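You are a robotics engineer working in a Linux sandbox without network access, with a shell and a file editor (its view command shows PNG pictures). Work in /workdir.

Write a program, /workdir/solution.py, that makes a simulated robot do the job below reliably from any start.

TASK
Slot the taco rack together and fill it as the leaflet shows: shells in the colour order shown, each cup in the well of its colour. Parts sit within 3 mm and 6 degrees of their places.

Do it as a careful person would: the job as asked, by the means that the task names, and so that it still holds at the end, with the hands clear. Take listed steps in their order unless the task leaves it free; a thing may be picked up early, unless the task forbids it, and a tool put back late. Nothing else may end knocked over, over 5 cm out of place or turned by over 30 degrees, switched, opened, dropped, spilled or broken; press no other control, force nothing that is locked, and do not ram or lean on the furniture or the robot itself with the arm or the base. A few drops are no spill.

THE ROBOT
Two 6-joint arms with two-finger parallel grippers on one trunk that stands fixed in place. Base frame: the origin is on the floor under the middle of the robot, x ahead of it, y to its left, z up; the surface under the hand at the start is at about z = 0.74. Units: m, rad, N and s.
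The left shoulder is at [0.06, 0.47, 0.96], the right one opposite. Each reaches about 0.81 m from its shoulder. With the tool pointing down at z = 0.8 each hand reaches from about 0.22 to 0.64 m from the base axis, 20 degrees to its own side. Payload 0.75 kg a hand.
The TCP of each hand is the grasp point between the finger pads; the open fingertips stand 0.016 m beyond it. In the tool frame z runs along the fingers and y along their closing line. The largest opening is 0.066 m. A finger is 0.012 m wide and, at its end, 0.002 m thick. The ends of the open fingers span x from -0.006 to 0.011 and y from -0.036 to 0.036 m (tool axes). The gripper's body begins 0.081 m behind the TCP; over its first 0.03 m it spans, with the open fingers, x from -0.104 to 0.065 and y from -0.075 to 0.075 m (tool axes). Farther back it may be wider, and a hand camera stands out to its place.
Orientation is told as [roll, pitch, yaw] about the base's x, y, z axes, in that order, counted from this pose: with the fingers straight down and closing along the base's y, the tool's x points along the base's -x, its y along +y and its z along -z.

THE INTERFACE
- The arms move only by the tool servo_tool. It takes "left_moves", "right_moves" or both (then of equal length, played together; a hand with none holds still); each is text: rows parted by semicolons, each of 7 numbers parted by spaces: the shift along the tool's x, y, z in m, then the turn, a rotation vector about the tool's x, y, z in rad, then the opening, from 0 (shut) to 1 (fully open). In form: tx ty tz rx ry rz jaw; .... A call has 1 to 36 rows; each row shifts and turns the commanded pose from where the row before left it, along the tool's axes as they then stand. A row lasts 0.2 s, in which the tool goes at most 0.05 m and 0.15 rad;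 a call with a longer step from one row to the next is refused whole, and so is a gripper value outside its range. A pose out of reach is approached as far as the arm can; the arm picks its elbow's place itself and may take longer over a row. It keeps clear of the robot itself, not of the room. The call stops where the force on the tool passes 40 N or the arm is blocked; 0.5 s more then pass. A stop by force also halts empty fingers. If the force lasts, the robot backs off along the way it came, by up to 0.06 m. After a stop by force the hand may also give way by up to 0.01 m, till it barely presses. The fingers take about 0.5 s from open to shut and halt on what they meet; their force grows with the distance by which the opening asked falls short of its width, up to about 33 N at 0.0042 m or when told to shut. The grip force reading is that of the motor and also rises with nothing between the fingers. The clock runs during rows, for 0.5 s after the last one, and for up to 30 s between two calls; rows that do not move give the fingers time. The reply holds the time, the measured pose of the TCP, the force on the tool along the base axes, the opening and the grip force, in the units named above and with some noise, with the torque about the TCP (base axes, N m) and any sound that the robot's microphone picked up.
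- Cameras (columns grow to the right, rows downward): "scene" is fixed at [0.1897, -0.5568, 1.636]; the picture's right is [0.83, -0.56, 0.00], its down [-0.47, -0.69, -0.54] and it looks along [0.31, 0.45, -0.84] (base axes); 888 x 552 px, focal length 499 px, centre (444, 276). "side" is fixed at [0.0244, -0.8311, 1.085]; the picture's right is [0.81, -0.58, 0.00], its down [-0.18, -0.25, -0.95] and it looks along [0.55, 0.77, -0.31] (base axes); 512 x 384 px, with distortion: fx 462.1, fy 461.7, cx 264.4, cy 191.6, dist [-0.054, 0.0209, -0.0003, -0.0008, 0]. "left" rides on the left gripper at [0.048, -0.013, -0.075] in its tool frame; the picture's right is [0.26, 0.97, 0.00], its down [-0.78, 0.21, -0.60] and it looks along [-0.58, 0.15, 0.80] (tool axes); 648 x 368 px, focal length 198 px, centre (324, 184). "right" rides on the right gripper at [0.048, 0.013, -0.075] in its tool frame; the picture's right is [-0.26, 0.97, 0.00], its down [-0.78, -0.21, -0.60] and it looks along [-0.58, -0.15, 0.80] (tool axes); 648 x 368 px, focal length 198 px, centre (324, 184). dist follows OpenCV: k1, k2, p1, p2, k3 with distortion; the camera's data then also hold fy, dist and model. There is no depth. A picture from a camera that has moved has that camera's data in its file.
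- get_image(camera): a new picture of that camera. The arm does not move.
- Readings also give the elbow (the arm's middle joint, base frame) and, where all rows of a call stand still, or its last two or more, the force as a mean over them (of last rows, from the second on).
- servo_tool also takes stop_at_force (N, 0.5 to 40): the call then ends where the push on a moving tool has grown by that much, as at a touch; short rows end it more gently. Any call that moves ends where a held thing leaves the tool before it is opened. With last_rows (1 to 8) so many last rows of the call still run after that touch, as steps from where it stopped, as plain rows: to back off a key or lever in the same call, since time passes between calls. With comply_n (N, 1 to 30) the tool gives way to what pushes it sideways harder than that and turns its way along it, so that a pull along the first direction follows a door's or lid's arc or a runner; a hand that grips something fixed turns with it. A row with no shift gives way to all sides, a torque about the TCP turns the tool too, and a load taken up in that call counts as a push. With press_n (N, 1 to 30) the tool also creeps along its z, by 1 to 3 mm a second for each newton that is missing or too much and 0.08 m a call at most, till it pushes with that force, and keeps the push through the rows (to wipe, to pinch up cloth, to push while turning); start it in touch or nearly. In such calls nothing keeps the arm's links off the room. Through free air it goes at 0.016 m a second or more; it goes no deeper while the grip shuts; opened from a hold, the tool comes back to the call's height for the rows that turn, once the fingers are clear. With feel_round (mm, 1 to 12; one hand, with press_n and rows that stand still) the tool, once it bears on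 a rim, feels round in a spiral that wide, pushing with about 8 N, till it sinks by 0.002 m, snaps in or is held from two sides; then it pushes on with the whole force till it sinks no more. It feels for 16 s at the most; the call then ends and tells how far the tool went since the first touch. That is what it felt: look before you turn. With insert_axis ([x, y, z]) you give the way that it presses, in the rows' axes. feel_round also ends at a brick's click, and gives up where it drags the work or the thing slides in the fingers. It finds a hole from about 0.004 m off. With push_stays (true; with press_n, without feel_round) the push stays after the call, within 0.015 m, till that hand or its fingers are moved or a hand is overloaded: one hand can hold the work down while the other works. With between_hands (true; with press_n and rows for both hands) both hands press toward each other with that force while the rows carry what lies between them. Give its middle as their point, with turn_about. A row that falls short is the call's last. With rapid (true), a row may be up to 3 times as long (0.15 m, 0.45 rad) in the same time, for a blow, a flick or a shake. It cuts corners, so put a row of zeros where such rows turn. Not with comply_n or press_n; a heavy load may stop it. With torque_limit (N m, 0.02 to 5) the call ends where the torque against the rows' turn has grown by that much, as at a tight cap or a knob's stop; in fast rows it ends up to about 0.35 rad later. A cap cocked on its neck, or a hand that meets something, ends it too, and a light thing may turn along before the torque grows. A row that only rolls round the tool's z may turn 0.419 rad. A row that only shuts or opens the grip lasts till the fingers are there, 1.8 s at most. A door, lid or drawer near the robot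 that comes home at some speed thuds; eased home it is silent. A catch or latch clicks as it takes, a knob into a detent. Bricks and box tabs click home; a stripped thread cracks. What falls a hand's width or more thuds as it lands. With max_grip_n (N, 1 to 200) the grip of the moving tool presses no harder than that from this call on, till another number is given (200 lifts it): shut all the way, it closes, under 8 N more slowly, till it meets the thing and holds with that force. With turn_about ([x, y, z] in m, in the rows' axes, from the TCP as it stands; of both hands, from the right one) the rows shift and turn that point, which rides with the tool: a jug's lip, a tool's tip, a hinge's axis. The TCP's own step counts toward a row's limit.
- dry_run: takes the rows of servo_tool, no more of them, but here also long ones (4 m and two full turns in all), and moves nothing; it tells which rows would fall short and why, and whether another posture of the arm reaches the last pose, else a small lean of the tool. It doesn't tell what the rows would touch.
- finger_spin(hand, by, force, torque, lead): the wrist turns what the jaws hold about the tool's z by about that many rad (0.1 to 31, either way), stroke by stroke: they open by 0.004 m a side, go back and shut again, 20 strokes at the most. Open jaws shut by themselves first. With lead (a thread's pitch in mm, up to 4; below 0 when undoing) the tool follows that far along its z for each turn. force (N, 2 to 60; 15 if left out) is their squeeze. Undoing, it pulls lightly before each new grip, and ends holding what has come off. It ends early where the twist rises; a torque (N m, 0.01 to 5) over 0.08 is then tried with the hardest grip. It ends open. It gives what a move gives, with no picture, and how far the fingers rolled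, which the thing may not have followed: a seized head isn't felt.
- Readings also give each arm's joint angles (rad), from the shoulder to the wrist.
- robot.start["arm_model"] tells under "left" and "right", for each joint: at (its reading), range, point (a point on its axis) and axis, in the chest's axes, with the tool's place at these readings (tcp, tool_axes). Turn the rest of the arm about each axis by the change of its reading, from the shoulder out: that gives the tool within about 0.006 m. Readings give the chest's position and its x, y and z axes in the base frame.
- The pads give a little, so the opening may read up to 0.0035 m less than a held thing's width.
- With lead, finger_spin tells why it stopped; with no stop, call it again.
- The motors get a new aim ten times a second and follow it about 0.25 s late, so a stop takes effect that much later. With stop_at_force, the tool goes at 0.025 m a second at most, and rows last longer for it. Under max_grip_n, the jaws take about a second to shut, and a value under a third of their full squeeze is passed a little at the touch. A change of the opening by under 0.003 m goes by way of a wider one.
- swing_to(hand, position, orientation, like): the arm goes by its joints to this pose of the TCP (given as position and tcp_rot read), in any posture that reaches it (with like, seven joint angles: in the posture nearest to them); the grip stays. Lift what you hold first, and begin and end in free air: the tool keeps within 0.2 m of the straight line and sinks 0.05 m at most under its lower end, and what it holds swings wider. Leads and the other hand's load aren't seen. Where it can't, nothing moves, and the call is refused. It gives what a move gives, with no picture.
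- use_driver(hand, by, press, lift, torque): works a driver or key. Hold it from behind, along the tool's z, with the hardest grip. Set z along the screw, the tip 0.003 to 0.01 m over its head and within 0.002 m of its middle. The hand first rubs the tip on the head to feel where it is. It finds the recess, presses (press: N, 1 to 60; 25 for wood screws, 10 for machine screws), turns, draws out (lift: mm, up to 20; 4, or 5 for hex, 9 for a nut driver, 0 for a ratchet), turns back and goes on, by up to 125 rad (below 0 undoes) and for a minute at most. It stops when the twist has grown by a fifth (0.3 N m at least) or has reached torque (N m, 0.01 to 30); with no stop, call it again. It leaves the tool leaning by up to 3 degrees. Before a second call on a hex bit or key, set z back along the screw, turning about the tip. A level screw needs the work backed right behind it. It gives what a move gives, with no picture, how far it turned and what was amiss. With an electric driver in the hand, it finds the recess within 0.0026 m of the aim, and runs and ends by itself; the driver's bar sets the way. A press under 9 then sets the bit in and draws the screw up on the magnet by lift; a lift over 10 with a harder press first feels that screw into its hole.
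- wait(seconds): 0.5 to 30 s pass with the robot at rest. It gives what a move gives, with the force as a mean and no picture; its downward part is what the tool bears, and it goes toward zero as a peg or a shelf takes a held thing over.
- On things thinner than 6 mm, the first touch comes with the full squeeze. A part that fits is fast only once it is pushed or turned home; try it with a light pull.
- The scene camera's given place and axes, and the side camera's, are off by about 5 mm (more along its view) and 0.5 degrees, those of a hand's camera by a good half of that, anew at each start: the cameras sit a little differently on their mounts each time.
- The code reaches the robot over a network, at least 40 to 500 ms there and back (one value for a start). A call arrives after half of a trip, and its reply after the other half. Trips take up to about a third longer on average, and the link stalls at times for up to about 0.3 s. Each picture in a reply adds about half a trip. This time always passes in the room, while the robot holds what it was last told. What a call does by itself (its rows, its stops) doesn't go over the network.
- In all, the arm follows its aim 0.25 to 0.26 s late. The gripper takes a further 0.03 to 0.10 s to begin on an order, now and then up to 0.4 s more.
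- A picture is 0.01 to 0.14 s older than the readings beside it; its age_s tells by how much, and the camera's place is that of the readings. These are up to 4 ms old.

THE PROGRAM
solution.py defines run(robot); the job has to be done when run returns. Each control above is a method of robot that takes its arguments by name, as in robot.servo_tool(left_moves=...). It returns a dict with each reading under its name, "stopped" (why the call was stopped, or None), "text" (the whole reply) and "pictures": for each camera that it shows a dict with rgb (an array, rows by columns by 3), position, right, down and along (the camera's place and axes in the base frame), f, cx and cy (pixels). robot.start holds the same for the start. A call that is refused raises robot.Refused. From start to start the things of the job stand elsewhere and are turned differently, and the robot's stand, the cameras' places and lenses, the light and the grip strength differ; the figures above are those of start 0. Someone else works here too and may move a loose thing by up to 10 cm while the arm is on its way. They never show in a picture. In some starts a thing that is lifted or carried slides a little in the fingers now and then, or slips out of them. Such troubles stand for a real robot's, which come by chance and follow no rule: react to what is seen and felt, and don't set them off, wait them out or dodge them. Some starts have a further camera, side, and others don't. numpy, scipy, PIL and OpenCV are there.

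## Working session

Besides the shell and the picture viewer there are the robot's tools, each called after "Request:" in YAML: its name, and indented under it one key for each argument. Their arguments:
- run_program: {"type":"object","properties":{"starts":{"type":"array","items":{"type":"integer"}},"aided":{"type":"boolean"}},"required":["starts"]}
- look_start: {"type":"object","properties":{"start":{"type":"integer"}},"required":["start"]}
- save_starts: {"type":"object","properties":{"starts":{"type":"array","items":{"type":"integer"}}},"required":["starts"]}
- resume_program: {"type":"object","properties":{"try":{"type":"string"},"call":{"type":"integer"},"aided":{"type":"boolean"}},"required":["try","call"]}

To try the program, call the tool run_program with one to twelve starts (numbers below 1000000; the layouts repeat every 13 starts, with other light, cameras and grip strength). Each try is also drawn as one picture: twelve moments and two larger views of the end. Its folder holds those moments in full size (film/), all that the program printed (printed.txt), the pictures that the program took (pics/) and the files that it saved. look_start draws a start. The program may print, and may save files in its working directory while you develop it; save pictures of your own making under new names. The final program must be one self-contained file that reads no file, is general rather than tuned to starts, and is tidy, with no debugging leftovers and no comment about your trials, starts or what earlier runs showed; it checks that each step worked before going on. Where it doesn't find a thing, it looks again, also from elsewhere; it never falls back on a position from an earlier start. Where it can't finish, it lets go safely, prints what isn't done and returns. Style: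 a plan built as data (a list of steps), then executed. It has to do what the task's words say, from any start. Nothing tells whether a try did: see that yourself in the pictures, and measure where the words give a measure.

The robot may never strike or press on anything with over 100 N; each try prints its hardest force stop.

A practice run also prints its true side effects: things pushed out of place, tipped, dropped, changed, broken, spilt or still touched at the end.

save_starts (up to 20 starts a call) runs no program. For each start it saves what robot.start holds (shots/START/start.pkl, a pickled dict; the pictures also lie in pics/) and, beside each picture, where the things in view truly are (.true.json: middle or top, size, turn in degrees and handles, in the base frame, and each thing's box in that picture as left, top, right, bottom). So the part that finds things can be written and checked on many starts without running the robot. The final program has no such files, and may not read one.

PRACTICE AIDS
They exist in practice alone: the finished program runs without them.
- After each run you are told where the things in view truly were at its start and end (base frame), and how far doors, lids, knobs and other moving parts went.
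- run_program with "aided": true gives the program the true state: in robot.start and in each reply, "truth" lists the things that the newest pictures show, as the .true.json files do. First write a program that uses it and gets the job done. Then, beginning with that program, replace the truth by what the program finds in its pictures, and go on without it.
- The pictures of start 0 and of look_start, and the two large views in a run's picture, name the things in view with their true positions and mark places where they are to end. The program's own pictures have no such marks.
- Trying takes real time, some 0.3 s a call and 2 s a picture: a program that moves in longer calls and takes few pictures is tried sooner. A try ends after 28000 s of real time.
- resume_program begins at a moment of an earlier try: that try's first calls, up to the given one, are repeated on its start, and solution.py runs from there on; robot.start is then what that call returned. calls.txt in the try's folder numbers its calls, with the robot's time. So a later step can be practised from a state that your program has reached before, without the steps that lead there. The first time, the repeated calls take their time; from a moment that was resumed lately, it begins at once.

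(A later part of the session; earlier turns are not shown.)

```bash
cd /workdir/dev; cat src/f_things.py src/g_plan.py
```

```text
# ---------------------------------------------------------------- the things, and how each is held and set in

TIP = np.array([3, 0, 14.5]) * MM
STANDING = frame(Z * TABLE)
SHELL_JAWS, CRADLE = 0.045, 0.0322
HALF_TURNS = flat(0, 0, 0, np.array([0, np.pi]))

# tool: where the hand goes to take the thing; held: where it is once the thing has settled between the pads
Grips = namedtuple('Grips', 'tool held cost')
# way: poses of a part in its seat's frame; gate: the height that it must have sunk below at their end
Stage = namedtuple('Stage', 'way gate')
# way: poses of the tool in a shell's frame; jaws, closed: the opening before and on the way; after: where the shell ends
Tug = namedtuple('Tug', 'way jaws closed after')


@dataclass(eq=False)
class Kind:
    name: str
    shape: Shape
    key: tuple  # a colour, and a point that shows it
    twins: np.ndarray  # the turns that leave it looking the same
    grips: Grips = None
    jaws: float = OPEN  # the opening to take it with
    release: float = OPEN  # the opening to let it go with
    widths: tuple = (0, 0)  # between which the opening reads while it is held
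    hover: np.ndarray = None  # where it is lined up, in its seat's frame
    stages: tuple = ()
    stands: bool = False  # whether it may be put down on the table
    cradle: float = 0.0  # the opening at which it hangs between the fingers, if it must not be squeezed
    play: tuple = (2, 0.6, 2, 1.2, 3, 0.8)  # how far it may be off in the fingers, in mm and degrees on its own axes
    leeway: float = 4 * MM  # how far off it may seem once it has sunk into a seat, most of which leave it no play

    def __post_init__(self):
        self.points = spread_over(self.shape, max(0.015, self.shape.radius / 8))
        self.sole = self.shape.corners[self.shape.corners[:, 2] < 0.1 * MM]
        self.middle = (self.shape.corners.min(0) + self.shape.corners.max(0)) / 2

    def height(self, pose):
        """How high its sole is at a pose: at the highest, or in the middle if it hangs free to level itself."""
        return pose[2, 3] if self.cradle else carry(pose, self.sole)[:, 2].max()


@dataclass(eq=False)
class Seat:
    name: str
    kind: Kind
    place: np.ndarray  # in the board's frame


class Thing:
    """A thing whose place is told in the frame of its bearer: another thing, an arm, or (None) the room."""

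    def __init__(self, kind, place=frame((9, 0, TABLE)), bearer=None):
        self.kind, self.place, self.bearer, self.lost = kind, place, bearer, bearer is None

    @property
    def pose(self):
        return self.place if self.bearer is None else self.bearer.pose @ self.place

    @property
    def body(self):
        return self.kind.shape, self.pose

    @property
    def root(self):
        return self.bearer.root if isinstance(self.bearer, Thing) else self

    def put(self, pose, bearer):
        self.place, self.bearer = pose if bearer is None else inverse(bearer.pose) @ pose, bearer


def level(pose):
    return flat(*pose[:2, 3], TABLE, yaw_of(pose))


def pinch(point, tilt, heading=0.0):
    """The tool's pose with its fingertips at a point, closing across the heading."""
    return pointing(point, heading, tilt) @ frame(-TIP)


def squared(place):
    """A held thing's place in the tool frame, put midway between the pads and parallel to them."""
    across = place[:3, 1]
    return frame(place[:3, 3] * (1, 0, 1), turn(np.cross(across, Y * np.sign(across[1]))) @ place[:3, :3])


def collect(choices):
    return Grips(*map(np.array, zip(*choices)))


def plate_grips():
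    return collect((pinch((0, 0, 0.026), tilt * DEG),) * 2 + (((tilt - 10) / 30) ** 2,) for tilt in range(-20, 41, 10))


def cup_grips():
    return collect((pointing((0, 0, 0.033), 0, tilt * DEG),) * 2 + (((tilt - 10) / 25) ** 2,) for tilt in range(0, 41, 10))


def cradling(tilt, along=0.0):
    """A shell is brittle. The fingers close loosely round it, and as they rise its flared rims lodge between them."""
    rims = np.array([-8.8 if tilt else 2.5, 0, -2]) * MM
    held = pointing((along, 0, 0.061 - 7 * along ** 2), 0, tilt * DEG) @ frame(-rims)
    return raised(held, -15 * MM), held


def shell_grips():
    return collect((*cradling(tilt), (tilt / 18) ** 2) for tilt in (0, 12, 24, 35, 42, 48))


def shell_tugs():
    """Ways to bring a far shell nearer: one open finger swings it round by its end, or it is drawn along the table."""
    for end, wall, skew, tilt in itertools.product(HALF_TURNS, (1, -1), (0, 20, 40), (20, 33, 45)):
        heading = wall * skew * DEG
        tool = flat(-0.068, wall * 0.010, 0.008, heading) @ pinch((0.012, wall * (0.009 - OPEN / 2), 0), tilt * DEG)
        stroke = about(Z, heading / 3) @ Y * -wall * 0.055
        swung = flat(0.05, 0, 0, wall * 22 * DEG) @ frame(X * -0.05)
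        yield Tug(end @ frame(np.outer((0, 0.5, 1, 0.85), stroke)) @ tool, OPEN, OPEN, end @ swung @ end)
    for end, tilt in itertools.product(HALF_TURNS, (35, 42, 48)):
        way = frame([(0, 0, 0), (0, 0, 0.02), (-0.06, 0, 0.02), (-0.06, 0, 0.003)]) @ cradling(tilt, -0.02)[0]
        yield Tug(end @ way, SHELL_JAWS, CRADLE, end @ frame(X * -0.06) @ end)


def board_pinches():
    """(tool, opening, cost) of the pinches on the web between the wells and on the walls round them."""
    walls = [(0.1285, 0, 0, 0.050, 0.5)]
    for side in (1, -1):
        walls += [(0.1613, 0.035 * side, np.pi / 2, 0.040, 1), (0.1285, 0.066 * side, 0, 0.038, 1)]
    for (x, y, heading, jaws, cost), flip, tilt in itertools.product(walls, (0, np.pi), np.array([-15, 0, 15, 30, 40]) * DEG):
        point = carry(flat(x, y, 10 * MM + 5 * MM * abs(np.sin(tilt)), heading + flip), X * 3 * MM * np.tan(tilt))
        yield pinch(point, tilt, heading=heading + flip), jaws, cost + (tilt / 0.5) ** 2


def over(height, across=0.0, lean=0.0):
    """A pose near a seat, in mm and degrees."""
    return frame((0, across * MM, height * MM), about(X, -lean * DEG))


def shell_kind(tone):
    return Kind(f'{tone} shell', make_shell(tone), (tone, (0, 0, 0.03)), HALF_TURNS, shell_grips(), SHELL_JAWS, 0.038,
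                (CRADLE - 1.6 * MM, CRADLE + 1.4 * MM), over(38), (Stage([over(9)], 0.016), Stage([over(-4)], 0.004)),
                stands=True, cradle=CRADLE, play=(3, 0.8, 4, 2, 4, 1.5), leeway=2.5 * MM)


def cup_kind(tone, glaze):
    return Kind(f'{tone} cup', make_cup(glaze), (tone, (0, 0, 0.035)), flat(0, 0, 0, np.arange(24) * 15 * DEG), cup_grips(),
                OPEN, 0.064, (0.044, 0.060), over(16), (Stage([over(-4)], 0.0045),), stands=True)


BOARD_KIND = Kind('board', BOARD, ('red', (*WELLS['red'], 0.015)), SAME[None])
HOLDER_KIND = Kind('holder', HOLDER, ('orange', (0, -0.0175, 0.04)), SAME[None])
LEAFLET_KIND = Kind('leaflet', LEAFLET, ('paper', (0.066, 0, 0.13)), SAME[None])
TURNTABLE_KIND = Kind('turntable', TURNTABLE, ('wood', (0, 0.088, 0.014)), SAME[None])
# A foot comes down leaning, with one edge in its slot, and is pushed to the slot's far side before it is set upright.
FOOT_KIND = Kind('cross foot', FOOT, ('orange', (0, 0, 0.02)), HALF_TURNS, plate_grips(), 0.022, 0.018, (0.002, 0.008),
                 over(14, -1.8, 4), (Stage([over(4, -1.8, 4), over(3, 3.2, 4), over(0, 1.5), over(-5)], 0.0038),))
RAIL_KIND = Kind('notched rail', RAIL, ('teal', (0, 0, 0.01)), HALF_TURNS, plate_grips(), 0.022, 0.018, (0.002, 0.008),
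                 over(42), (Stage([over(23)], 0.030), Stage([over(5)], 0.011), Stage([over(-4)], 0.004)))
YELLOW_SHELL, PURPLE_SHELL = shell_kind('yellow'), shell_kind('purple')
RED_CUP, GREEN_CUP = cup_kind('red', 'salsa'), cup_kind('green', 'green')
BOARD_PINCHES = list(board_pinches())
SHELL_TUGS = list(shell_tugs())

HOLDER_STOCK = [(FOOT_KIND, -0.0525), (FOOT_KIND, -0.0175), (RAIL_KIND, 0.0175), (RAIL_KIND, 0.0525)]
LOOSE_STOCK = [YELLOW_SHELL, YELLOW_SHELL, PURPLE_SHELL, PURPLE_SHELL, RED_CUP, GREEN_CUP]

# The leaflet's steps, as places in the board's frame. Bays count from the end without wells.
SEATS = [
    Seat('the outer cross foot', FOOT_KIND, flat(SLOTS[0], 0, 0.011, np.pi / 2)),
    Seat('the inner cross foot', FOOT_KIND, flat(SLOTS[1], 0, 0.011, np.pi / 2)),
    Seat('the first rail', RAIL_KIND, flat(-0.036, -0.0304, 0.018, 0)),
    Seat('the second rail', RAIL_KIND, flat(-0.036, 0.0304, 0.018, 0)),
    Seat('a yellow shell in bay 1', YELLOW_SHELL, flat(-0.111, 0, 0.032, np.pi / 2)),
    Seat('a yellow shell in bay 3', YELLOW_SHELL, flat(-0.011, 0, 0.032, np.pi / 2)),
    Seat('a purple shell in bay 2', PURPLE_SHELL, flat(-0.061, 0, 0.032, np.pi / 2)),
    Seat('a purple shell in bay 4', PURPLE_SHELL, flat(0.039, 0, 0.032, np.pi / 2)),
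    Seat('the red cup', RED_CUP, flat(*WELLS['red'], 0.009, 0)),
    Seat('the green cup', GREEN_CUP, flat(*WELLS['green'], 0.009, 0)),
]
RACK_SEATS, FILLING_SEATS = SEATS[:4], SEATS[4:]


def seat_for(thing):
    return next(seat for seat in SEATS if seat.kind is thing.kind)


def misplacement(kind, place, seat_place):
    """How far a part's middle is from its seat's, and by what angle it is turned from it."""
    off = inverse(seat_place) @ place
    angle = lean_of(off) if len(kind.twins) > 2 else min(norm(turn_of((off @ twin)[:3, :3])) for twin in kind.twins)
    return norm(carry(off, kind.middle) - kind.middle), angle


# ---------------------------------------------------------------- planning

PALM_FLOOR = (Shape(prism(oblong(2, 3), TABLE, TABLE + 0.02)), SAME)
PARKING_COST = 5.0
REGRIP_COST = 3.0
HAUL_COST = 9.0
HAUL_STEPS = 14
SIGHT_ANGLE = 12 * DEG

Choice = namedtuple('Choice', 'cost side grip tool')
Haul = namedtuple('Haul', 'cost way side pinch steps in_the_way')


def nearness(tools, jaws, bodies):
    """The cost of how near the hand comes to the bodies at tool poses."""
    return (crowding(clearance(carry(tools, finger_points(jaws)), bodies), 0, 6 * MM)
            + crowding(clearance(carry(tools, PALM_POINTS), [*bodies, PALM_FLOOR]), 6 * MM, 22 * MM))


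def awkwardness(side, tools, jaws=OPEN, bodies=()):
    """The cost of working at tool poses: the arm's strain there and just above, and the hand's nearness to the bodies."""
    costs = strain(side, tools)
    able = np.isfinite(costs)
    costs[able] += strain(side, raised(tools[able], 0.05)) / 3
    if bodies:
        costs[able] += nearness(tools[able], jaws, bodies)
    return costs


def taking(side, kind, poses, bodies=()):
    """The cost of taking a thing at poses, for each twin and grip."""
    tools = poses[..., None, None, :, :] @ (kind.twins[:, None] @ kind.grips.tool)
    return awkwardness(side, tools, kind.jaws, bodies) + kind.grips.cost


def leaving(side, kind, poses, bodies=(), neighbours=()):
    """The least cost of leaving a thing at poses, for each grip; neighbours are bodies in the thing's own frame.

    It weighs more than taking, as the hand needs room to make up for how the thing sits in it.
    """
    grips = kind.twins[:, None] @ kind.grips.held
    costs = awkwardness(side, poses[..., None, None, :, :] @ grips, kind.release, bodies)
    if neighbours:
        costs += nearness(STANDING @ grips, kind.release, [(shape, STANDING @ place) for shape, place in neighbours])
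    return 1.5 * costs.min(-2)


def best_carry(kind, start, end, bodies):
    """The arm and the grip that best take a thing from one pose to another."""
    choices = []
    for side in SHOULDERS:
        costs = taking(side, kind, start, bodies) + leaving(side, kind, end, bodies)
        twin, grip = np.unravel_index(costs.argmin(), costs.shape)
        choices.append(Choice(costs.min(), side, grip, kind.twins[twin] @ kind.grips.tool[grip]))
    return min(choices, key=lambda choice: choice.cost)


def handiness(thing, pose, bodies=()):
    """The least cost of taking a thing at a pose."""
    return min(taking(side, thing.kind, pose, bodies).min() for side in SHOULDERS)


def best_stopover(kind, start, end, poses, bodies):
    """(cost, pose) of the best of the poses to put a thing down at on its way; it may change hands there.

    With no end given, it is only to be out of the way and easy to take again.
    """
    fetching = {side: taking(side, kind, start, bodies).min(0) for side in SHOULDERS}
    setting = {side: leaving(side, kind, end, bodies) if end is not None else 0 for side in SHOULDERS}

    def costs(poses, bodies):
        return (np.min([(fetching[side] + leaving(side, kind, poses, bodies)).min(-1) for side in SHOULDERS], 0)
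                + np.min([(taking(side, kind, poses, bodies).min(-2) + setting[side]).min(-1) for side in SHOULDERS], 0)
                + 5 * np.linalg.norm(poses[:, :3, 3] - start[:3, 3], axis=1))

    hopes, best = costs(poses, ()), (np.inf, None)
    for batch in np.array_split(np.argsort(hopes), len(poses) // 12 + 1)[:20]:
        if not len(batch) or hopes[batch[0]] >= best[0]:
            break
        best = cheapest([best, *zip(costs(poses[batch], bodies), poses[batch])])
    return best


def remoteness(kind, pose):
    """How far the nearer arm must stretch to take a thing with the fingers tilted most."""
    tools = pose @ kind.twins @ kind.grips.tool[-1]
    return min(np.linalg.norm(wrist_of(side, tools), axis=-1).min() for side in SHOULDERS)


def best_tug(thing, bodies):
    """(cost, side, tug) of the tug that best brings a shell toward where it can be taken."""
    kind, pose, options = thing.kind, thing.pose, []
    for side, tug in itertools.product(SHOULDERS, SHELL_TUGS):
        after = pose @ tug.after
        cost = awkwardness(side, pose @ tug.way, tug.jaws, bodies).max() / 2
        if np.isfinite(cost):
            gain = remoteness(kind, pose) - remoteness(kind, after)
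            cost += min(handiness(thing, after, bodies), 50 - gain / 0.002 if gain > 0.003 else np.inf)
            cost += crowding(clearance(carry(after, kind.points), bodies[len(FURNITURE):]), 3 * MM, 0.025)
        options.append((cost, side, tug))
    return cheapest(options)


def building_effort(stations, seats, things, bodies=()):
    """The cost of filling the seats with the board at each station; the worse of two like parts counts."""
    total = np.zeros(len(stations))
    for seat in seats:
        able, kind, costs = np.isfinite(total), seat.kind, []
        rack = [(other.kind.shape, inverse(seat.place) @ other.place) for other in SEATS[:SEATS.index(seat)]]
        setting = {side: leaving(side, kind, stations[able] @ seat.place, bodies, rack) for side in SHOULDERS}
        for thing in (thing for thing in things if thing.kind is kind):
            nearer = min(SHOULDERS, key=lambda side: norm(thing.pose[:3, 3] - SHOULDERS[side]))
            fetching = {side: taking(side, kind, thing.pose).min(0) for side in SHOULDERS}
            if kind.stands:
                by_stopover = min(handiness(thing, thing.pose), 20) + PARKING_COST + 2 + kind.grips.cost
                fetching = {side: np.minimum(fetching[side], by_stopover + PARKING_COST * (side != nearer)) for side in SHOULDERS}
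            costs.append(np.min([(fetching[side] + setting[side]).min(-1) for side in SHOULDERS], 0))
        total[able] += np.max(costs, 0)
    return total


def room_round_board(poses, points):
    """How far the points stay from the board's outline, for each pose of the board."""
    return (abs(carry(inverse(poses), points)[..., :2]) - np.array(BOARD_SIZE[:2]) / 2).max(-1).min(-1)


def board_ways(start, stations):
    """Curved ways of the board to stations, and their costs: short ones on which it trails its wells are best."""
    handle, rng = X * WELLS['red'][0], np.random.default_rng(0)
    first, last = carry(start, handle), carry(stations, [handle])
    bend = (first + last) / 2 + rng.normal(0, 0.06, last.shape) * (1, 1, 0)
    t = np.linspace(0, 1, HAUL_STEPS + 1)[:, None]
    points = (1 - t) ** 2 * first + 2 * t * (1 - t) * bend + t ** 2 * last
    yaws = yaw_of(start) + wrap(yaw_of(stations) - yaw_of(start))[:, None] * t.T ** rng.uniform(1, 2, (len(stations), 1))
    ways = frame(points, about(Z, yaws)) @ frame(-handle)
    skids = (inverse(ways[:, :-1]) @ ways[:, 1:])[..., 1, 3] - 0.06 * np.diff(yaws)
    return ways, 12 * np.linalg.norm(np.diff(points, axis=1), axis=2).sum(1) + 20 * abs(skids).sum(1) + np.ptp(yaws, axis=1)


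def pinching(boards, riders, bodies=()):
    """The cost of pinching the board at poses, for each arm and pinch; riders are bodies in the board's frame."""
    pinches, jaws, own = map(np.array, zip(*BOARD_PINCHES))
    own = own + nearness(STANDING @ pinches, jaws.max(), [(shape, STANDING @ place) for shape, place in riders])
    return np.array([awkwardness(side, boards @ pinches[:, None], jaws.max(), bodies) for side in SHOULDERS]) + own[:, None]


def first_pull(way, bodies, riders, loose):
    """(cost, side, pinch, steps, things that hinder it) of the first of the few easy pulls that take the board along a way."""
    costs, tools = pinching(way, riders, bodies), way @ np.array([pinch[0] for pinch in BOARD_PINCHES])[:, None]
    able, hindrance = np.isfinite(costs).any(0), np.zeros((len(loose), *tools.shape[:2]))
    for row, thing in zip(hindrance, loose):
        row[able] = np.minimum(nearness(tools[able], OPEN, [thing.body]), 2 * PARKING_COST)
    costs += hindrance.sum(0)
    rest = np.zeros(len(way))
    for start in range(len(way) - 2, -1, -1):
        pulls = np.maximum.accumulate(costs[..., start:], axis=2)[..., 1:] / 2 + REGRIP_COST + rest[start + 1:]
        rest[start], (side, pinch, last) = pulls.min(), np.unravel_index(pulls.argmin(), pulls.shape)
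    hinder = hindrance[:, pinch, :last + 2].max(1) > PARKING_COST
    return rest[0], list(SHOULDERS)[side], BOARD_PINCHES[pinch], last + 1, list(itertools.compress(loose, hinder))


def best_stations(start, barriers, bodies, seats, later, parts, built):
    """The board's pose and the most promising others, with the cost of filling the seats there.

    To that comes what the later seats cost more than they need to, or else another haul with the built bodies aboard.
    """
    spots = np.vstack([grid((0.26, 0.49), (-0.23, 0.24), 0.025), start[:2, 3] + grid((-0.03, 0.04), (-0.03, 0.04), 0.03)])
    stations = flat(*spots.T[..., None], TABLE, yaw_of(start) + np.arange(-170, 171, 10) * DEG).reshape(-1, 4, 4)
    for points in barriers:
        stations = stations[room_round_board(stations, points) > 0.02]
    stations = np.concatenate([start[None], stations])
    efforts, afterward = building_effort(stations, seats, parts), building_effort(stations, later, parts)
    able = np.isfinite(efforts)
    afterward -= min(afterward.min(), 1000)
    afterward[able] = np.minimum(afterward[able], HAUL_COST + np.minimum(pinching(stations[able], built).min((0, 1)), 100))
    ways = 10 * np.linalg.norm(stations[:, :3, 3] - start[:3, 3], axis=1) + 2 * abs(wrap(yaw_of(stations) - yaw_of(start)))
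    chosen = [0] + [index for index in np.argsort(efforts + afterward + ways) if ways[index] > 0.2][:300]
    return stations[chosen], building_effort(stations[chosen], seats, parts, bodies) + afterward[chosen]


def plan_haul(board, seats, later, parts, things, worth):
    """The best way to slide the board to where the seats can be filled; None if that would not save a cost of worth."""
    loose = [thing for thing in parts if thing.bearer is None and thing.kind.stands]
    fixed = [thing for thing in things if thing not in loose and thing.root is not board and not isinstance(thing.bearer, Arm)]
    riders = [(thing.kind.shape, thing.place) for thing in things if thing.bearer is board]
    bodies = FURNITURE + [thing.body for thing in fixed]
    barriers = [points[points[:, 2] < TABLE + 0.06] for points in (carry(thing.pose, thing.kind.points) for thing in fixed)]
    barriers.append(at_height(grid((TABLE_FRONT, TABLE_FRONT + MM), (-0.5, 0.5), 0.01), TABLE))
    start = level(board.pose)
    built = riders + [(seat.kind.shape, seat.place) for seat in seats]
    stations, efforts = best_stations(start, barriers, bodies, seats, later, parts, built)
    chosen = np.tile(np.arange(1, len(stations)), 10)
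    ways, costs = board_ways(start, stations[chosen])
    costs += efforts[chosen]
    for points in barriers:
        rooms = room_round_board(ways, points)
        costs += crowding(rooms - np.minimum(rooms[:, :1] - 0.025, 0), 0.012, 0.025).max(1)
    swept = np.zeros((len(loose), len(ways)), bool)
    for row, thing in zip(swept, loose):
        rooms = room_round_board(ways, carry(thing.pose, thing.kind.points))
        row[:] = rooms.min(1) < np.minimum(rooms[:, 0] - 3 * MM, 0.02)
    costs += PARKING_COST * swept.sum(0)
    best, to_beat = None, efforts[0] - worth
    for index in np.argsort(costs)[:150]:
        if costs[index] + REGRIP_COST >= to_beat:
            break
        cost, side, pinch, steps, hinder = first_pull(ways[index], bodies, riders, list(itertools.compress(loose, ~swept[:, index])))
        if costs[index] + cost < to_beat:
            to_beat = costs[index] + cost
            best = Haul(to_beat, ways[index], side, pinch, steps, hinder + list(itertools.compress(loose, swept[:, index])))
    return best


def viewpoints(arm, target, distances=(0.2, 0.24, 0.29), twists=(0,)):
    """Tool poses from which the hand's camera sees a point just over the fingertips."""
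    away = target - SHOULDERS[arm.side]
    sight = about(Y, -SIGHT_ANGLE) @ Z
    return np.array([pointing(target, np.arctan2(away[1], away[0]) + swing * DEG, (90 - elevation) * DEG - SIGHT_ANGLE)
                     @ frame(rotation=about(Z, twist * DEG)) @ frame(-arm.mount[:3, 3] - distance * sight)
                     for swing, elevation, distance, twist
                     in itertools.product(range(-60, 61, 20), (22, 32, 45, 60), distances, twists)])


def doubt(view, shape, pose, slack, others):
    """How far (in mm, squared) a shape's ends might still be off once it is fitted to the view."""
    marks = visible_marks(view, [(shape, SAME)], pose, others, pitch=6.0)
    slopes = leverage(view, marks, pose)[marks.outline] @ slack if len(marks.point) else np.zeros((0, slack.shape[1]))
    scaled = slack * np.repeat([1, shape.radius], 3)[:, None] / MM
    return np.trace(scaled @ np.linalg.inv(slopes.T @ slopes + np.eye(slack.shape[1])) @ scaled.T)


def hand_points(width):
    return np.vstack([finger_points(width), PALM_POINTS])


def clear_way(side, start, end, points, bodies, routes, margin=0.022):
    """The lowest way between two tool poses that keeps the points, which ride with the tool, clear; or None."""
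    for height, router in itertools.product(np.arange(min(start[2, 3], end[2, 3]), TABLE + 0.36, 0.02), routes):
        ends = [within_reach(side, raised(pose, height - pose[2, 3])) if height > pose[2, 3] else pose for pose in (start, end)]
        middle = router(side, *ends)
        way = line(start, ends[0], 0.03) + middle + line(ends[1], end, 0.025)
        if (np.isfinite(strain(side, np.array(way), spare=1)).all() and smooth(side, way)
                and clearance(carry(np.array([ends[0]] + middle), points), bodies).min() > margin):
            return way
    return None
```

```bash
cd /workdir; for n in 143 144 145 146 147 148 149 150 151 152 153 154; do echo "== $n $(ls -l --time-style=full-iso runs/031_start$n/pics | sed -n 2p | awk '{print $7,$9}') .. $(ls -l --time-style=full-iso runs/031_start$n/pics | tail -1 | awk '{print $7,$9}') sol $(ls -l --time-style=full-iso runs/031_start$n/solution.py | awk '{print $7}')"; done; cat runs/031_start145/notes.txt | head -120
```

```text
== 143 00:00:00.000000000 000_left.json .. 00:00:00.000000000 238_left.png sol 18:19:39.668043074
== 144 00:00:00.000000000 000_left.json .. 00:00:00.000000000 188_scene.png sol 18:19:10.073893589
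== 145 00:00:00.000000000 000_left.json .. 00:00:00.000000000 849_scene.png sol 18:20:21.069498089
== 146 00:00:00.000000000 000_left.json .. 00:00:00.000000000 123_right.png sol 18:19:09.594843442
== 147 00:00:00.000000000 000_left.json .. 00:00:00.000000000 249_left.png sol 18:19:05.456878148
== 148 00:00:00.000000000 000_left.json .. 00:00:00.000000000 244_left.png sol 18:20:13.073788067
== 149 00:00:00.000000000 000_left.json .. 00:00:00.000000000 231_left.png sol 18:19:44.818086670
== 150 00:00:00.000000000 000_left.json .. 00:00:00.000000000 231_left.png sol 18:20:20.705688719
== 151 00:00:00.000000000 000_left.json .. 00:00:00.000000000 228_left.png sol 18:20:17.903238756
== 152 00:00:00.000000000 000_left.json .. 00:00:00.000000000 220_left.png sol 18:19:43.074311942
== 153 00:00:00.000000000 000_left.json .. 00:00:00.000000000 263_left.png sol 18:19:09.689095136
== 154 00:00:00.000000000 000_left.json .. 00:00:00.000000000 707_scene.png sol 18:19:41.427049986
[0 0s] STEP calibrate on the board
[0 0s] swing left
[1 2s] swing right
[3 4s]   cand board 0.85 [ 65 -11] T[18 14  0] y-0 t0 | 0.84 [ 65 -11] T[17 13  0] y-0 t0 | 0.28 [ 52 -73] T[-569 -313    0] y-38 t0
[3 4s]   cand holder 0.63 [60 20] T? | 0.32 [58 18] T? | 0.28 [64 17] T?
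[3 4s]   cand turntable 0.78 [ 58 -68] T? | 0.51 [ 61 -70] T? | 0.29 [67 -3] T?
[3 4s]   cand leaflet 0.57 [77 -6] T? | 0.55 [ 72 -11] T? | 0.50 [ 70 -14] T?
[3 4s]   cand yellow shell 0.82 [ 49 -31] T[-21   0  -1] y-1 t0 | 0.79 [ 71 -48] T[  1 -18  -1] y1 t0 | 0.38 [ 67 -51] T[-53  -8  -1] y21 t0 | 0.34 [ 52 -30] T[-25 -35  -1] y-9 t0 | 0.28 [ 52 -36] T[-49 -59  -1] y-55 t0
[3 4s]   cand purple shell 0.83 [ 50 -47] T[-17  -1  -1] y-0 t0 | 0.79 [ 64 -36] T[-13  11  -1] y0 t0 | 0.40 [ 66 -37] T[-33 -17  -1] y-58 t0 | 0.36 [ 60 -35] T[33 10 -1] y1 t0 | 0.32 [ 52 -51] T[-63 -23  -1] y-34 t0
[3 4s]   cand red cup 0.78 [ 49 -12] T[  8 -23   0] y0 t0 | 0.29 [ 68 -23] T[ 201 -130    0] y0 t0
[3 4s]   cand green cup 0.68 [48  3] T[ 15 -24   0] y0 t0 | 0.31 [68 19] T[245  75   0] y0 t0 | 0.24 [51 25] T[ 94 182   0] y0 t0
[8 30s] mount left 0.67 [1.9 1.2 0.2][-0.  -0.1 -0.2]
[10 38s]   fit l board merit 0.81 sup 0.89 355 [-8.   7.4 10.8][ 2.4 -3.5 -1.3] T[10  6 11] y-2 t0
[12 43s]   fit l board merit 0.85 sup 0.97 189 [-0.   0.3  1.1][-0.  -0.1 -0.1] T[12 -3  1] y-1 t0
[14 46s]   fit l board merit 0.83 sup 0.94 304 [-2.  -2.   0.8][ 0.1  0.1 -0. ] T[13 -7  1] y-0 t0
[16 51s]   fit l board merit 0.80 sup 0.91 275 [ 0.6 -2.9  0.8][ 0.   0.1 -0. ] T[16 -4  1] y-1 t0
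[18 56s]   fit l board merit 0.79 sup 0.89 254 [ 0.6 -1.8 -0.3][-0.1  0.  -0. ] T[16 -4  0] y-1 t0
[18 56s] offsets [  2.   -3.4  -5.  -71.5 -12.6   4.1] [-0.  0.  0.  0. -0. -0.] [0.9 0.7 1.2 0.9 0.9]
[24 70s] mount right 0.75 [-3.8  1.4  1.1][-0.   0.2  0.1]
[26 78s]   fit r board merit 0.75 sup 0.94 236 [ 2.  24.5  3.3][ 2.  -0.2  1.3] T[-9 -4  3] y1 t0
[29 92s]   fit r board merit 0.73 sup 0.91 252 [-1.8  0.9 -4.3][-0.6  0.6 -0.4] T[ 8 -1 -4] y-1 t0
[31 98s]   fit r board merit 0.82 sup 0.97 367 [ 0.8 -0.3 -0.6][-0.2 -0.  -0.2] T[ 8  2 -1] y-0 t0
[33 104s]   fit r board merit 0.86 sup 0.99 178 [ 0.3 -1.1  0.2][-0.1 -0.  -0.3] T[8 2 0] y-0 t0
[36 113s]   fit r board merit 0.81 sup 0.99 291 [-0.6 -0.6 -0.8][0.1 0.2 0.1] T[ 7  1 -1] y-0 t0
[36 113s] offsets [ 15.9  -5.4  -1.8 -71.9 -13.3   5.9] [-16.    2.2  -1.4   7.4  16.5 -34.6] [0.9 0.6 1.3 1.2 0.9 0.4 1.1 0.8 0.5 0.8]
[38 120s] STEP slide the board to where the rack can be built
[40 122s]   cand holder 0.67 [59 22] T? | 0.30 [63 20] T? | 0.29 [54 22] T?
[40 122s]   cand turntable 0.77 [ 57 -67] T? | 0.54 [ 60 -70] T? | 0.32 [66 -2] T?
[40 122s]   cand leaflet 0.54 [76 -6] T? | 0.52 [79 -5] T? | 0.48 [ 70 -12] T?
[40 122s]   cand yellow shell 0.88 [ 48 -30] T[-5  3 -1] y-0 t0 | 0.76 [ 70 -47] T[-7 -9 -1] y1 t0 | 0.44 [ 50 -33] T[-41   3  -1] y-0 t0 | 0.37 [ 73 -47] T[-35   0  -1] y-34 t0 | 0.33 [ 50 -28] T[ -4 -26  -1] y-2 t0
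[40 122s]   cand purple shell 0.84 [ 49 -46] T[-5  5 -1] y-0 t0 | 0.80 [ 63 -35] T[-1  5 -1] y-0 t0 | 0.45 [ 60 -34] T[33  5 -1] y-0 t0 | 0.35 [ 51 -50] T[-49  -6  -1] y-28 t0 | 0.33 [ 47 -46] T[-25   6  -1] y73 t0
[40 122s]   cand red cup 0.75 [ 48 -10] T[-1 -7  0] y0 t0 | 0.24 [ 67 -21] T[ 158 -160    0] y0 t0
[40 122s]   cand green cup 0.70 [46  5] T[ 1 -7  0] y0 t0 | 0.47 [ 59 -25] T[ 131 -299    0] y0 t0 | 0.28 [ 60 -22] T[ 138 -268    0] y0 t0
[40 122s] haul (35.7, array([38.5, -0.5]), -111, 'right', (0.038, np.float64(1.0)), 14, ['red cup', 'green cup'])
[40 122s] pick red cup right cost 0.00 grip 1 [ 48.  -10.4]
[42 157s]   fit r red cup merit 0.82 sup 0.87 81 [ 1.3  1.8 -0. ][-0.  -0.   0.1] T[ 1 -6  0] y0 t0
[44 159s]   fit r red cup merit 0.80 sup 0.80 115 [ 0.4 -0.2 -0.1][-0.  0.  0.] T[ 1 -6  0] y0 t0
[46 163s]   settle r 2 [-0.8 -0.1  0.7][-0.1 -0.2 -0.2] bias [0.6 0.3 2.5][-0.1 -0.4  0. ]
[48 167s]   shut 54.60 [-1.  -0.  -0.5][-0.3 -0.   0. ]
[50 169s]   meas red cup 1 sup 0.69 d [ 0.3 -0.3  0.9][-0.  -0.1 -0. ]  T[ 0 -5  0] y0 t0 B T[7 2 0] y-0 t0
[50 169s] put down red cup [ 34.  -24.5]
[52 178s] let go
[57 186s] pick green cup left cost 0.03 grip 1 [46.3  4.7]
[59 193s]   fit l green cup merit 0.70 sup 0.78 73 [ 0.3  1.5 -0.1][0.  0.  0.1] T[ 2 -5  0] y0 t0
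[61 195s]   fit l green cup merit 0.67 sup 0.71 99 [-0.2 -0.2 -0.2][ 0.  0. -0.] T[ 2 -5  0] y0 t0
[65 204s]   settle l 4 [-0.6 -0.6 -1.8][ 0.1  0.2 -0.4] bias [ 1.1 -1.5  3.8][-0.4 -0.3 -0.1]
[67 208s]   shut 54.70 [ 1.2 -0.4  0.4][ 0.  -0.2 -0.1]
[69 210s]   meas green cup 1 sup 0.82 d [-0.5  0.2 -0.4][0.1 0.3 0. ]  T[ 5 -2  0] y-0 t0 B T[7 2 0] y-0 t0
[69 210s] put down green cup [24.   5.5]
[71 219s] let go
[78 229s]   fit r board merit 0.84 sup 0.95 366 [-0.3  0.6 -1.1][-0.2  0.1 -0. ] T[ 6  1 -1] y-0 t0
[80 231s]   fit r board merit 0.80 sup 0.92 444 [ 0.  -0.  -0.9][-0.2  0.1 -0. ] T[ 6  1 -1] y-0 t0
[81 234s]   settle r 1 [-0.5 -1.1 -0.1][-0.1  0.   0. ] bias [0.6 0.3 2.5][-0.1 -0.4  0. ]
[83 237s]   shut 13.90 [0.5 1.1 2.1][ 0.1 -0.4 -0.2]
[87 250s]   fit r board merit 0.74 sup 0.82 346 [ 2.6 -0.1 -0.2][-0.1 -0.  -0.9] T[6 3 0] y-0 t0
[89 258s]   fit r board merit 0.76 sup 0.87 367 [ 0.1  0.1 -0.4][-0.1  0.1 -0. ] T[3 4 0] y-0 t0
[91 261s]   fit r board merit 0.75 sup 0.87 362 [-0.1  0.1 -0.5][-0.2  0.1  0.1] T[3 4 0] y-1 t0
[93 264s]   fit r board merit 0.73 sup 0.86 359 [ 0.1  0.  -0.4][-0.1  0.1 -0. ] T[1 4 0] y-1 t0
[98 270s]   fit r board merit 0.82 sup 0.95 433 [-1.2 -0.1 -0.6][-0.1  0.1  0. ] T[ 1  4 -1] y-1 t0
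[98 270s] haul None
[98 270s] STEP set in the outer cross foot
[98 270s] pick cross foot left cost 0.26 grip 4 [57.5 16.5]
[100 290s]   fit l holder merit 0.65 sup 0.87 372 [0.8 2.2 0.4][ 0.1 -0.1  0.4] T[ 6 -4  0] y-1 t0
[102 293s]   fit l holder merit 0.59 sup 0.69 243 [-0.1  0.3  0.5][ 0.1 -0.   0.1] T[ 5 -4  0] y-1 t0
[102 293s]   meas cross foot 1 sup 0.66 d [ 0.5 -0.1 -0. ][0.1 0.  0.1]  T[ 6 -4  0] y-1 t0 B T[ 1  4 -1] y-1 t0
[104 298s]   settle l 2 [-0.5  0.2 -1.8][ 0.2 -0.1 -0.1] bias [ 1.2 -0.5  2.6][-0.1 -0.2  0.1]
[106 301s]   shut 3.70 [-0.3  0.1 -0.6][0.2 0.1 0.2]
[108 303s]   meas cross foot 1 sup 0.73 d [ 0.2  0.1 -0.3][ 0.2 -0.2  0. ]  T[ 5 -5 -1] y-0 t0 B T[ 1  4 -1] y-1 t0
[108 303s] SET_IN
[111 308s] watch True range 0.37 [ -8.  -32.1  15.8]
[113 308s]   meas cross foot 2 sup 0.96 d [1.5 0.  0.8][-0.1  0.1 -0.1] seat [ 0.6  0.7 28.9][-4.3  0.4 -0.1] T[ 7 -3  0] y-1 t4 B T[3 6 0] y-1 t0
[115 314s]   settle l 2 [ 0.2 -0.2  1.7][-0.3 -0.2  0.1] bias [ 1.5 -1.4  4.2][-0.5 -0.2  0. ]
[117 314s]   meas cross foot 2 sup 0.84 d [-0.7  0.1  1. ][-0.1 -0.2 -0. ] seat [ 1.2 -1.6 16.8][-4.1 -0.5  0.3] T[ 6 -3  0] y-0 t4 B T[3 4 0] y-1 t0
[117 314s] lower
[120 318s]   meas cross foot 2 sup 0.98 d [-0.6  0.1 -1.6][ 0.1 -0.6  0.1] seat [ 1.6  0.5 -1.4][-0.2 -1.1  0.2] T[ 5 -3 -1] y-0 t0 B T[3 4 0] y-1 t0
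[120 318s] lowered True
[120 318s] let go
[127 326s]   meas cross foot 2 sup 0.98 d [-1.2  0.1 -0.5][ 0.1  0.3 -0.2] seat [ 1.8 -0.5 -1.7][-0.1 -1.1 -0.1] T[ 5 -4 -2] y-1 t0 B T[ 3  3 -1] y-1 t0
[127 326s]   meas cross foot 2 sup 0.68 d [-0.8  0.1 -0. ][ 0.3 -0.   0.1] seat [ 1.  -0.4 -0. ][ 0.3 -0.   0.1] T[ 5 -4 -1] y-0 t0 B T[ 3  3 -1] y-1 t0
[127 326s] SITS the outer cross foot True
[127 326s] STEP set in the inner cross foot
[127 326s] pick cross foot left cost 1.30 grip 5 [58.4 20.2]
[129 331s]   fit l holder merit 0.56 sup 0.82 282 [-0.  -0.4  0.3][ 0.1 -0.1  0. ] T[ 6 -4  0] y-1 t0
[131 334s]   fit l holder merit 0.51 sup 0.57 166 [-0.5 -0.   0.3][0.1 0.  0.1] T[ 5 -4  0] y-0 t0
[131 334s]   cand holder 0.53 [59 22] T[ 5 -4  0] y-0 t0 | 0.43 [64 21] T[55 -4  0] y-1 t0 | 0.40 [54 23] T[-45  -5   0] y-0 t0
[131 334s]   fit l holder merit 0.43 sup 0.61 164 [-0.4  0.4  0.4][ 0.1  0.  -0.4] T[-45  -5   0] y-0 t0
[131 334s]   fit l holder merit 0.52 sup 0.60 171 [0.1 0.1 0.4][ 0.1 -0.  -0. ] T[ 5 -4  0] y-0 t0
[131 334s]   fit l holder merit 0.44 sup 0.43 144 [0.1 0.1 0.2][ 0.  -0.   0.1] T[55 -4  0] y-1 t0
[131 334s]   meas cross foot 1 sup 0.44 d [-0.5  0.3 -0.1][ 0.9 -0.   0.2]  T[ 4 -5  0] y-0 t0 B T[ 3  3 -1] y-1 t0
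[133 344s]   settle l 2 [-0.4  0.5  1. ][-0.1  0.   0.1] bias [ 1.  -0.6  2.5][-0.2 -0.1  0.1]
[135 347s]   shut 3.70 [-0.3  2.1 -0.2][ 0.2  0.3 -0.1]
[137 349s]   meas cross foot 1 sup 0.66 d [1.3 0.2 0.9][0.1 0.  0.2]  T[ 4 -5  1] y-0 t1 B T[ 3  3 -1] y-1 t0
[137 349s] SET_IN
[141 366s] watch True range 0.21 [  7.7 -17.1   9.2]
[143 366s]   meas cross foot 2 sup 0.96 d [ 0.8 -0.4  0.3][-0.5 -0.9 -0.4] seat [-0.7 -1.1 25.6][-4.2 -0.3 -0.3] T[ 5 -4  0] y-1 t4 B T[3 4 1] y-0 t0
[148 379s]   settle l 5 [-0.5 -2.6  1.4][-0.5 -0.4 -0.1] bias [ 1.3 -1.3  3.8][-0.3  0.1 -0.1]
[150 379s]   meas cross foot 2 sup 0.98 d [ 0.1  0.  -0.1][ 0.  -0.1 -0.3] seat [ 1.8 -4.3 17.7][-3.9 -0.7  0.1] T[ 4 -3 -2] y-1 t4 B T[ 3  4 -1] y-1 t0
[151 383s]   settle l 1 [ 0.5 -0.2 -0. ][-0.  -0.  -0.1] bias [ 1.3 -1.3  3.8][-0.3  0.1 -0.1]
[153 383s]   meas cross foot 2 sup 0.94 d [-0.1  0.4  0.1][ 0.5  0.1 -0.2] seat [ 0.4 -1.3 13.6][-3.6  0.   0.1] T[ 4 -3 -1] y-1 t4 B T[3 4 0] y-1 t0
[153 383s] lower
[156 387s]   meas cross foot 2 sup 0.84 d [-0.  0. -1.][ 0.2 -0.1 -0.4] seat [ 0.9 -1.  -0.9][-0.4 -0.  -0.4] T[ 4 -3 -3] y-1 t0 B T[ 3  5 -1] y-1 t0
[156 387s] lowered True
[156 387s] let go
[163 395s]   meas cross foot 2 sup 0.83 d [-1.   0.6 -0.3][ 0.1  0.  -0.3] seat [ 0.7 -0.8 -1.1][-0.1  0.  -0.7] T[ 4 -3 -2] y-1 t0 B T[ 3  3 -1] y-0 t0
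[163 395s]   meas cross foot 2 sup 0.75 d [-0.1  0.2 -0. ][ 0.4  0.  -0.1] seat [ 0.6 -0.6 -0. ][ 0.4 -0.  -0.8] T[ 4 -3 -1] y-1 t0 B T[ 3  3 -1] y-0 t0
[163 395s] SITS the inner cross foot True
[163 395s] STEP set in the first rail
[163 395s] pick notched rail left cost 0.00 grip 3 [59.8 27. ]
[165 403s]   fit l holder merit 0.71 sup 0.84 197 [ 2.3  2.1 -0.1][ 0.1 -0.  -0.2] T[ 6 -4  0] y-1 t0
[167 406s]   fit l holder merit 0.57 sup 0.80 136 [-0.6  0.1  0.1][0.  0.  0.1] T[ 6 -4  0] y-1 t0
[167 406s]   meas notched rail 1 sup 0.75 d [0.1 0.1 0. ][ 0. -0.  0.]  T[ 6 -5  0] y-1 t0 B T[ 3  3 -1] y-0 t0
[169 411s]   settle l 2 [ 1.  -0.6  0. ][-0.1  0.1  0.1] bias [ 2.2 -0.5  2.9][-0.1 -0.  -0.1]
[171 414s]   shut 3.70 [-0.1  0.8 -1.1][ 0.1  0.3 -0.1]
[173 416s]   meas notched rail 1 sup 0.79 d [0.3 0.2 0.3][ 0.1 -0.  -0.1]  T[ 6 -5 -1] y-1 t0 B T[ 3  3 -1] y-0 t0
[173 416s] SET_IN
[178 440s] watch True range 0.30 [ 23.1 -13.3  13.2]
[180 440s]   meas notched rail 2 sup 0.91 d [-1.4  0.   1.9][-0.  -1.2 -0.5] seat [-2.1 -1.  56.7][-0.5 -0.6 -0.4] T[3 5 3] y-1 t1 B T[3 5 2] y-0 t0
[182 445s]   settle l 2 [ 0.3 -0.1  1.5][0. 0. 0.] bias [ 1.3 -0.7  3.2][-0.2  0.1  0.1]
[184 445s]   meas notched rail 2 sup 0.82 d [-1.2 -0.1  1.7][ 0.2 -0.2 -0.3] seat [ 0.4  2.  47.5][ 0.6 -0.2  0.2] T[2 3 0] y-0 t0 B T[1 3 0] y-0 t0
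[185 449s]   settle l 1 [-0.3  0.5 -0.4][-0.  0.  0.] bias [ 1.3 -0.7  3.2][-0.2  0.1  0.1]
```

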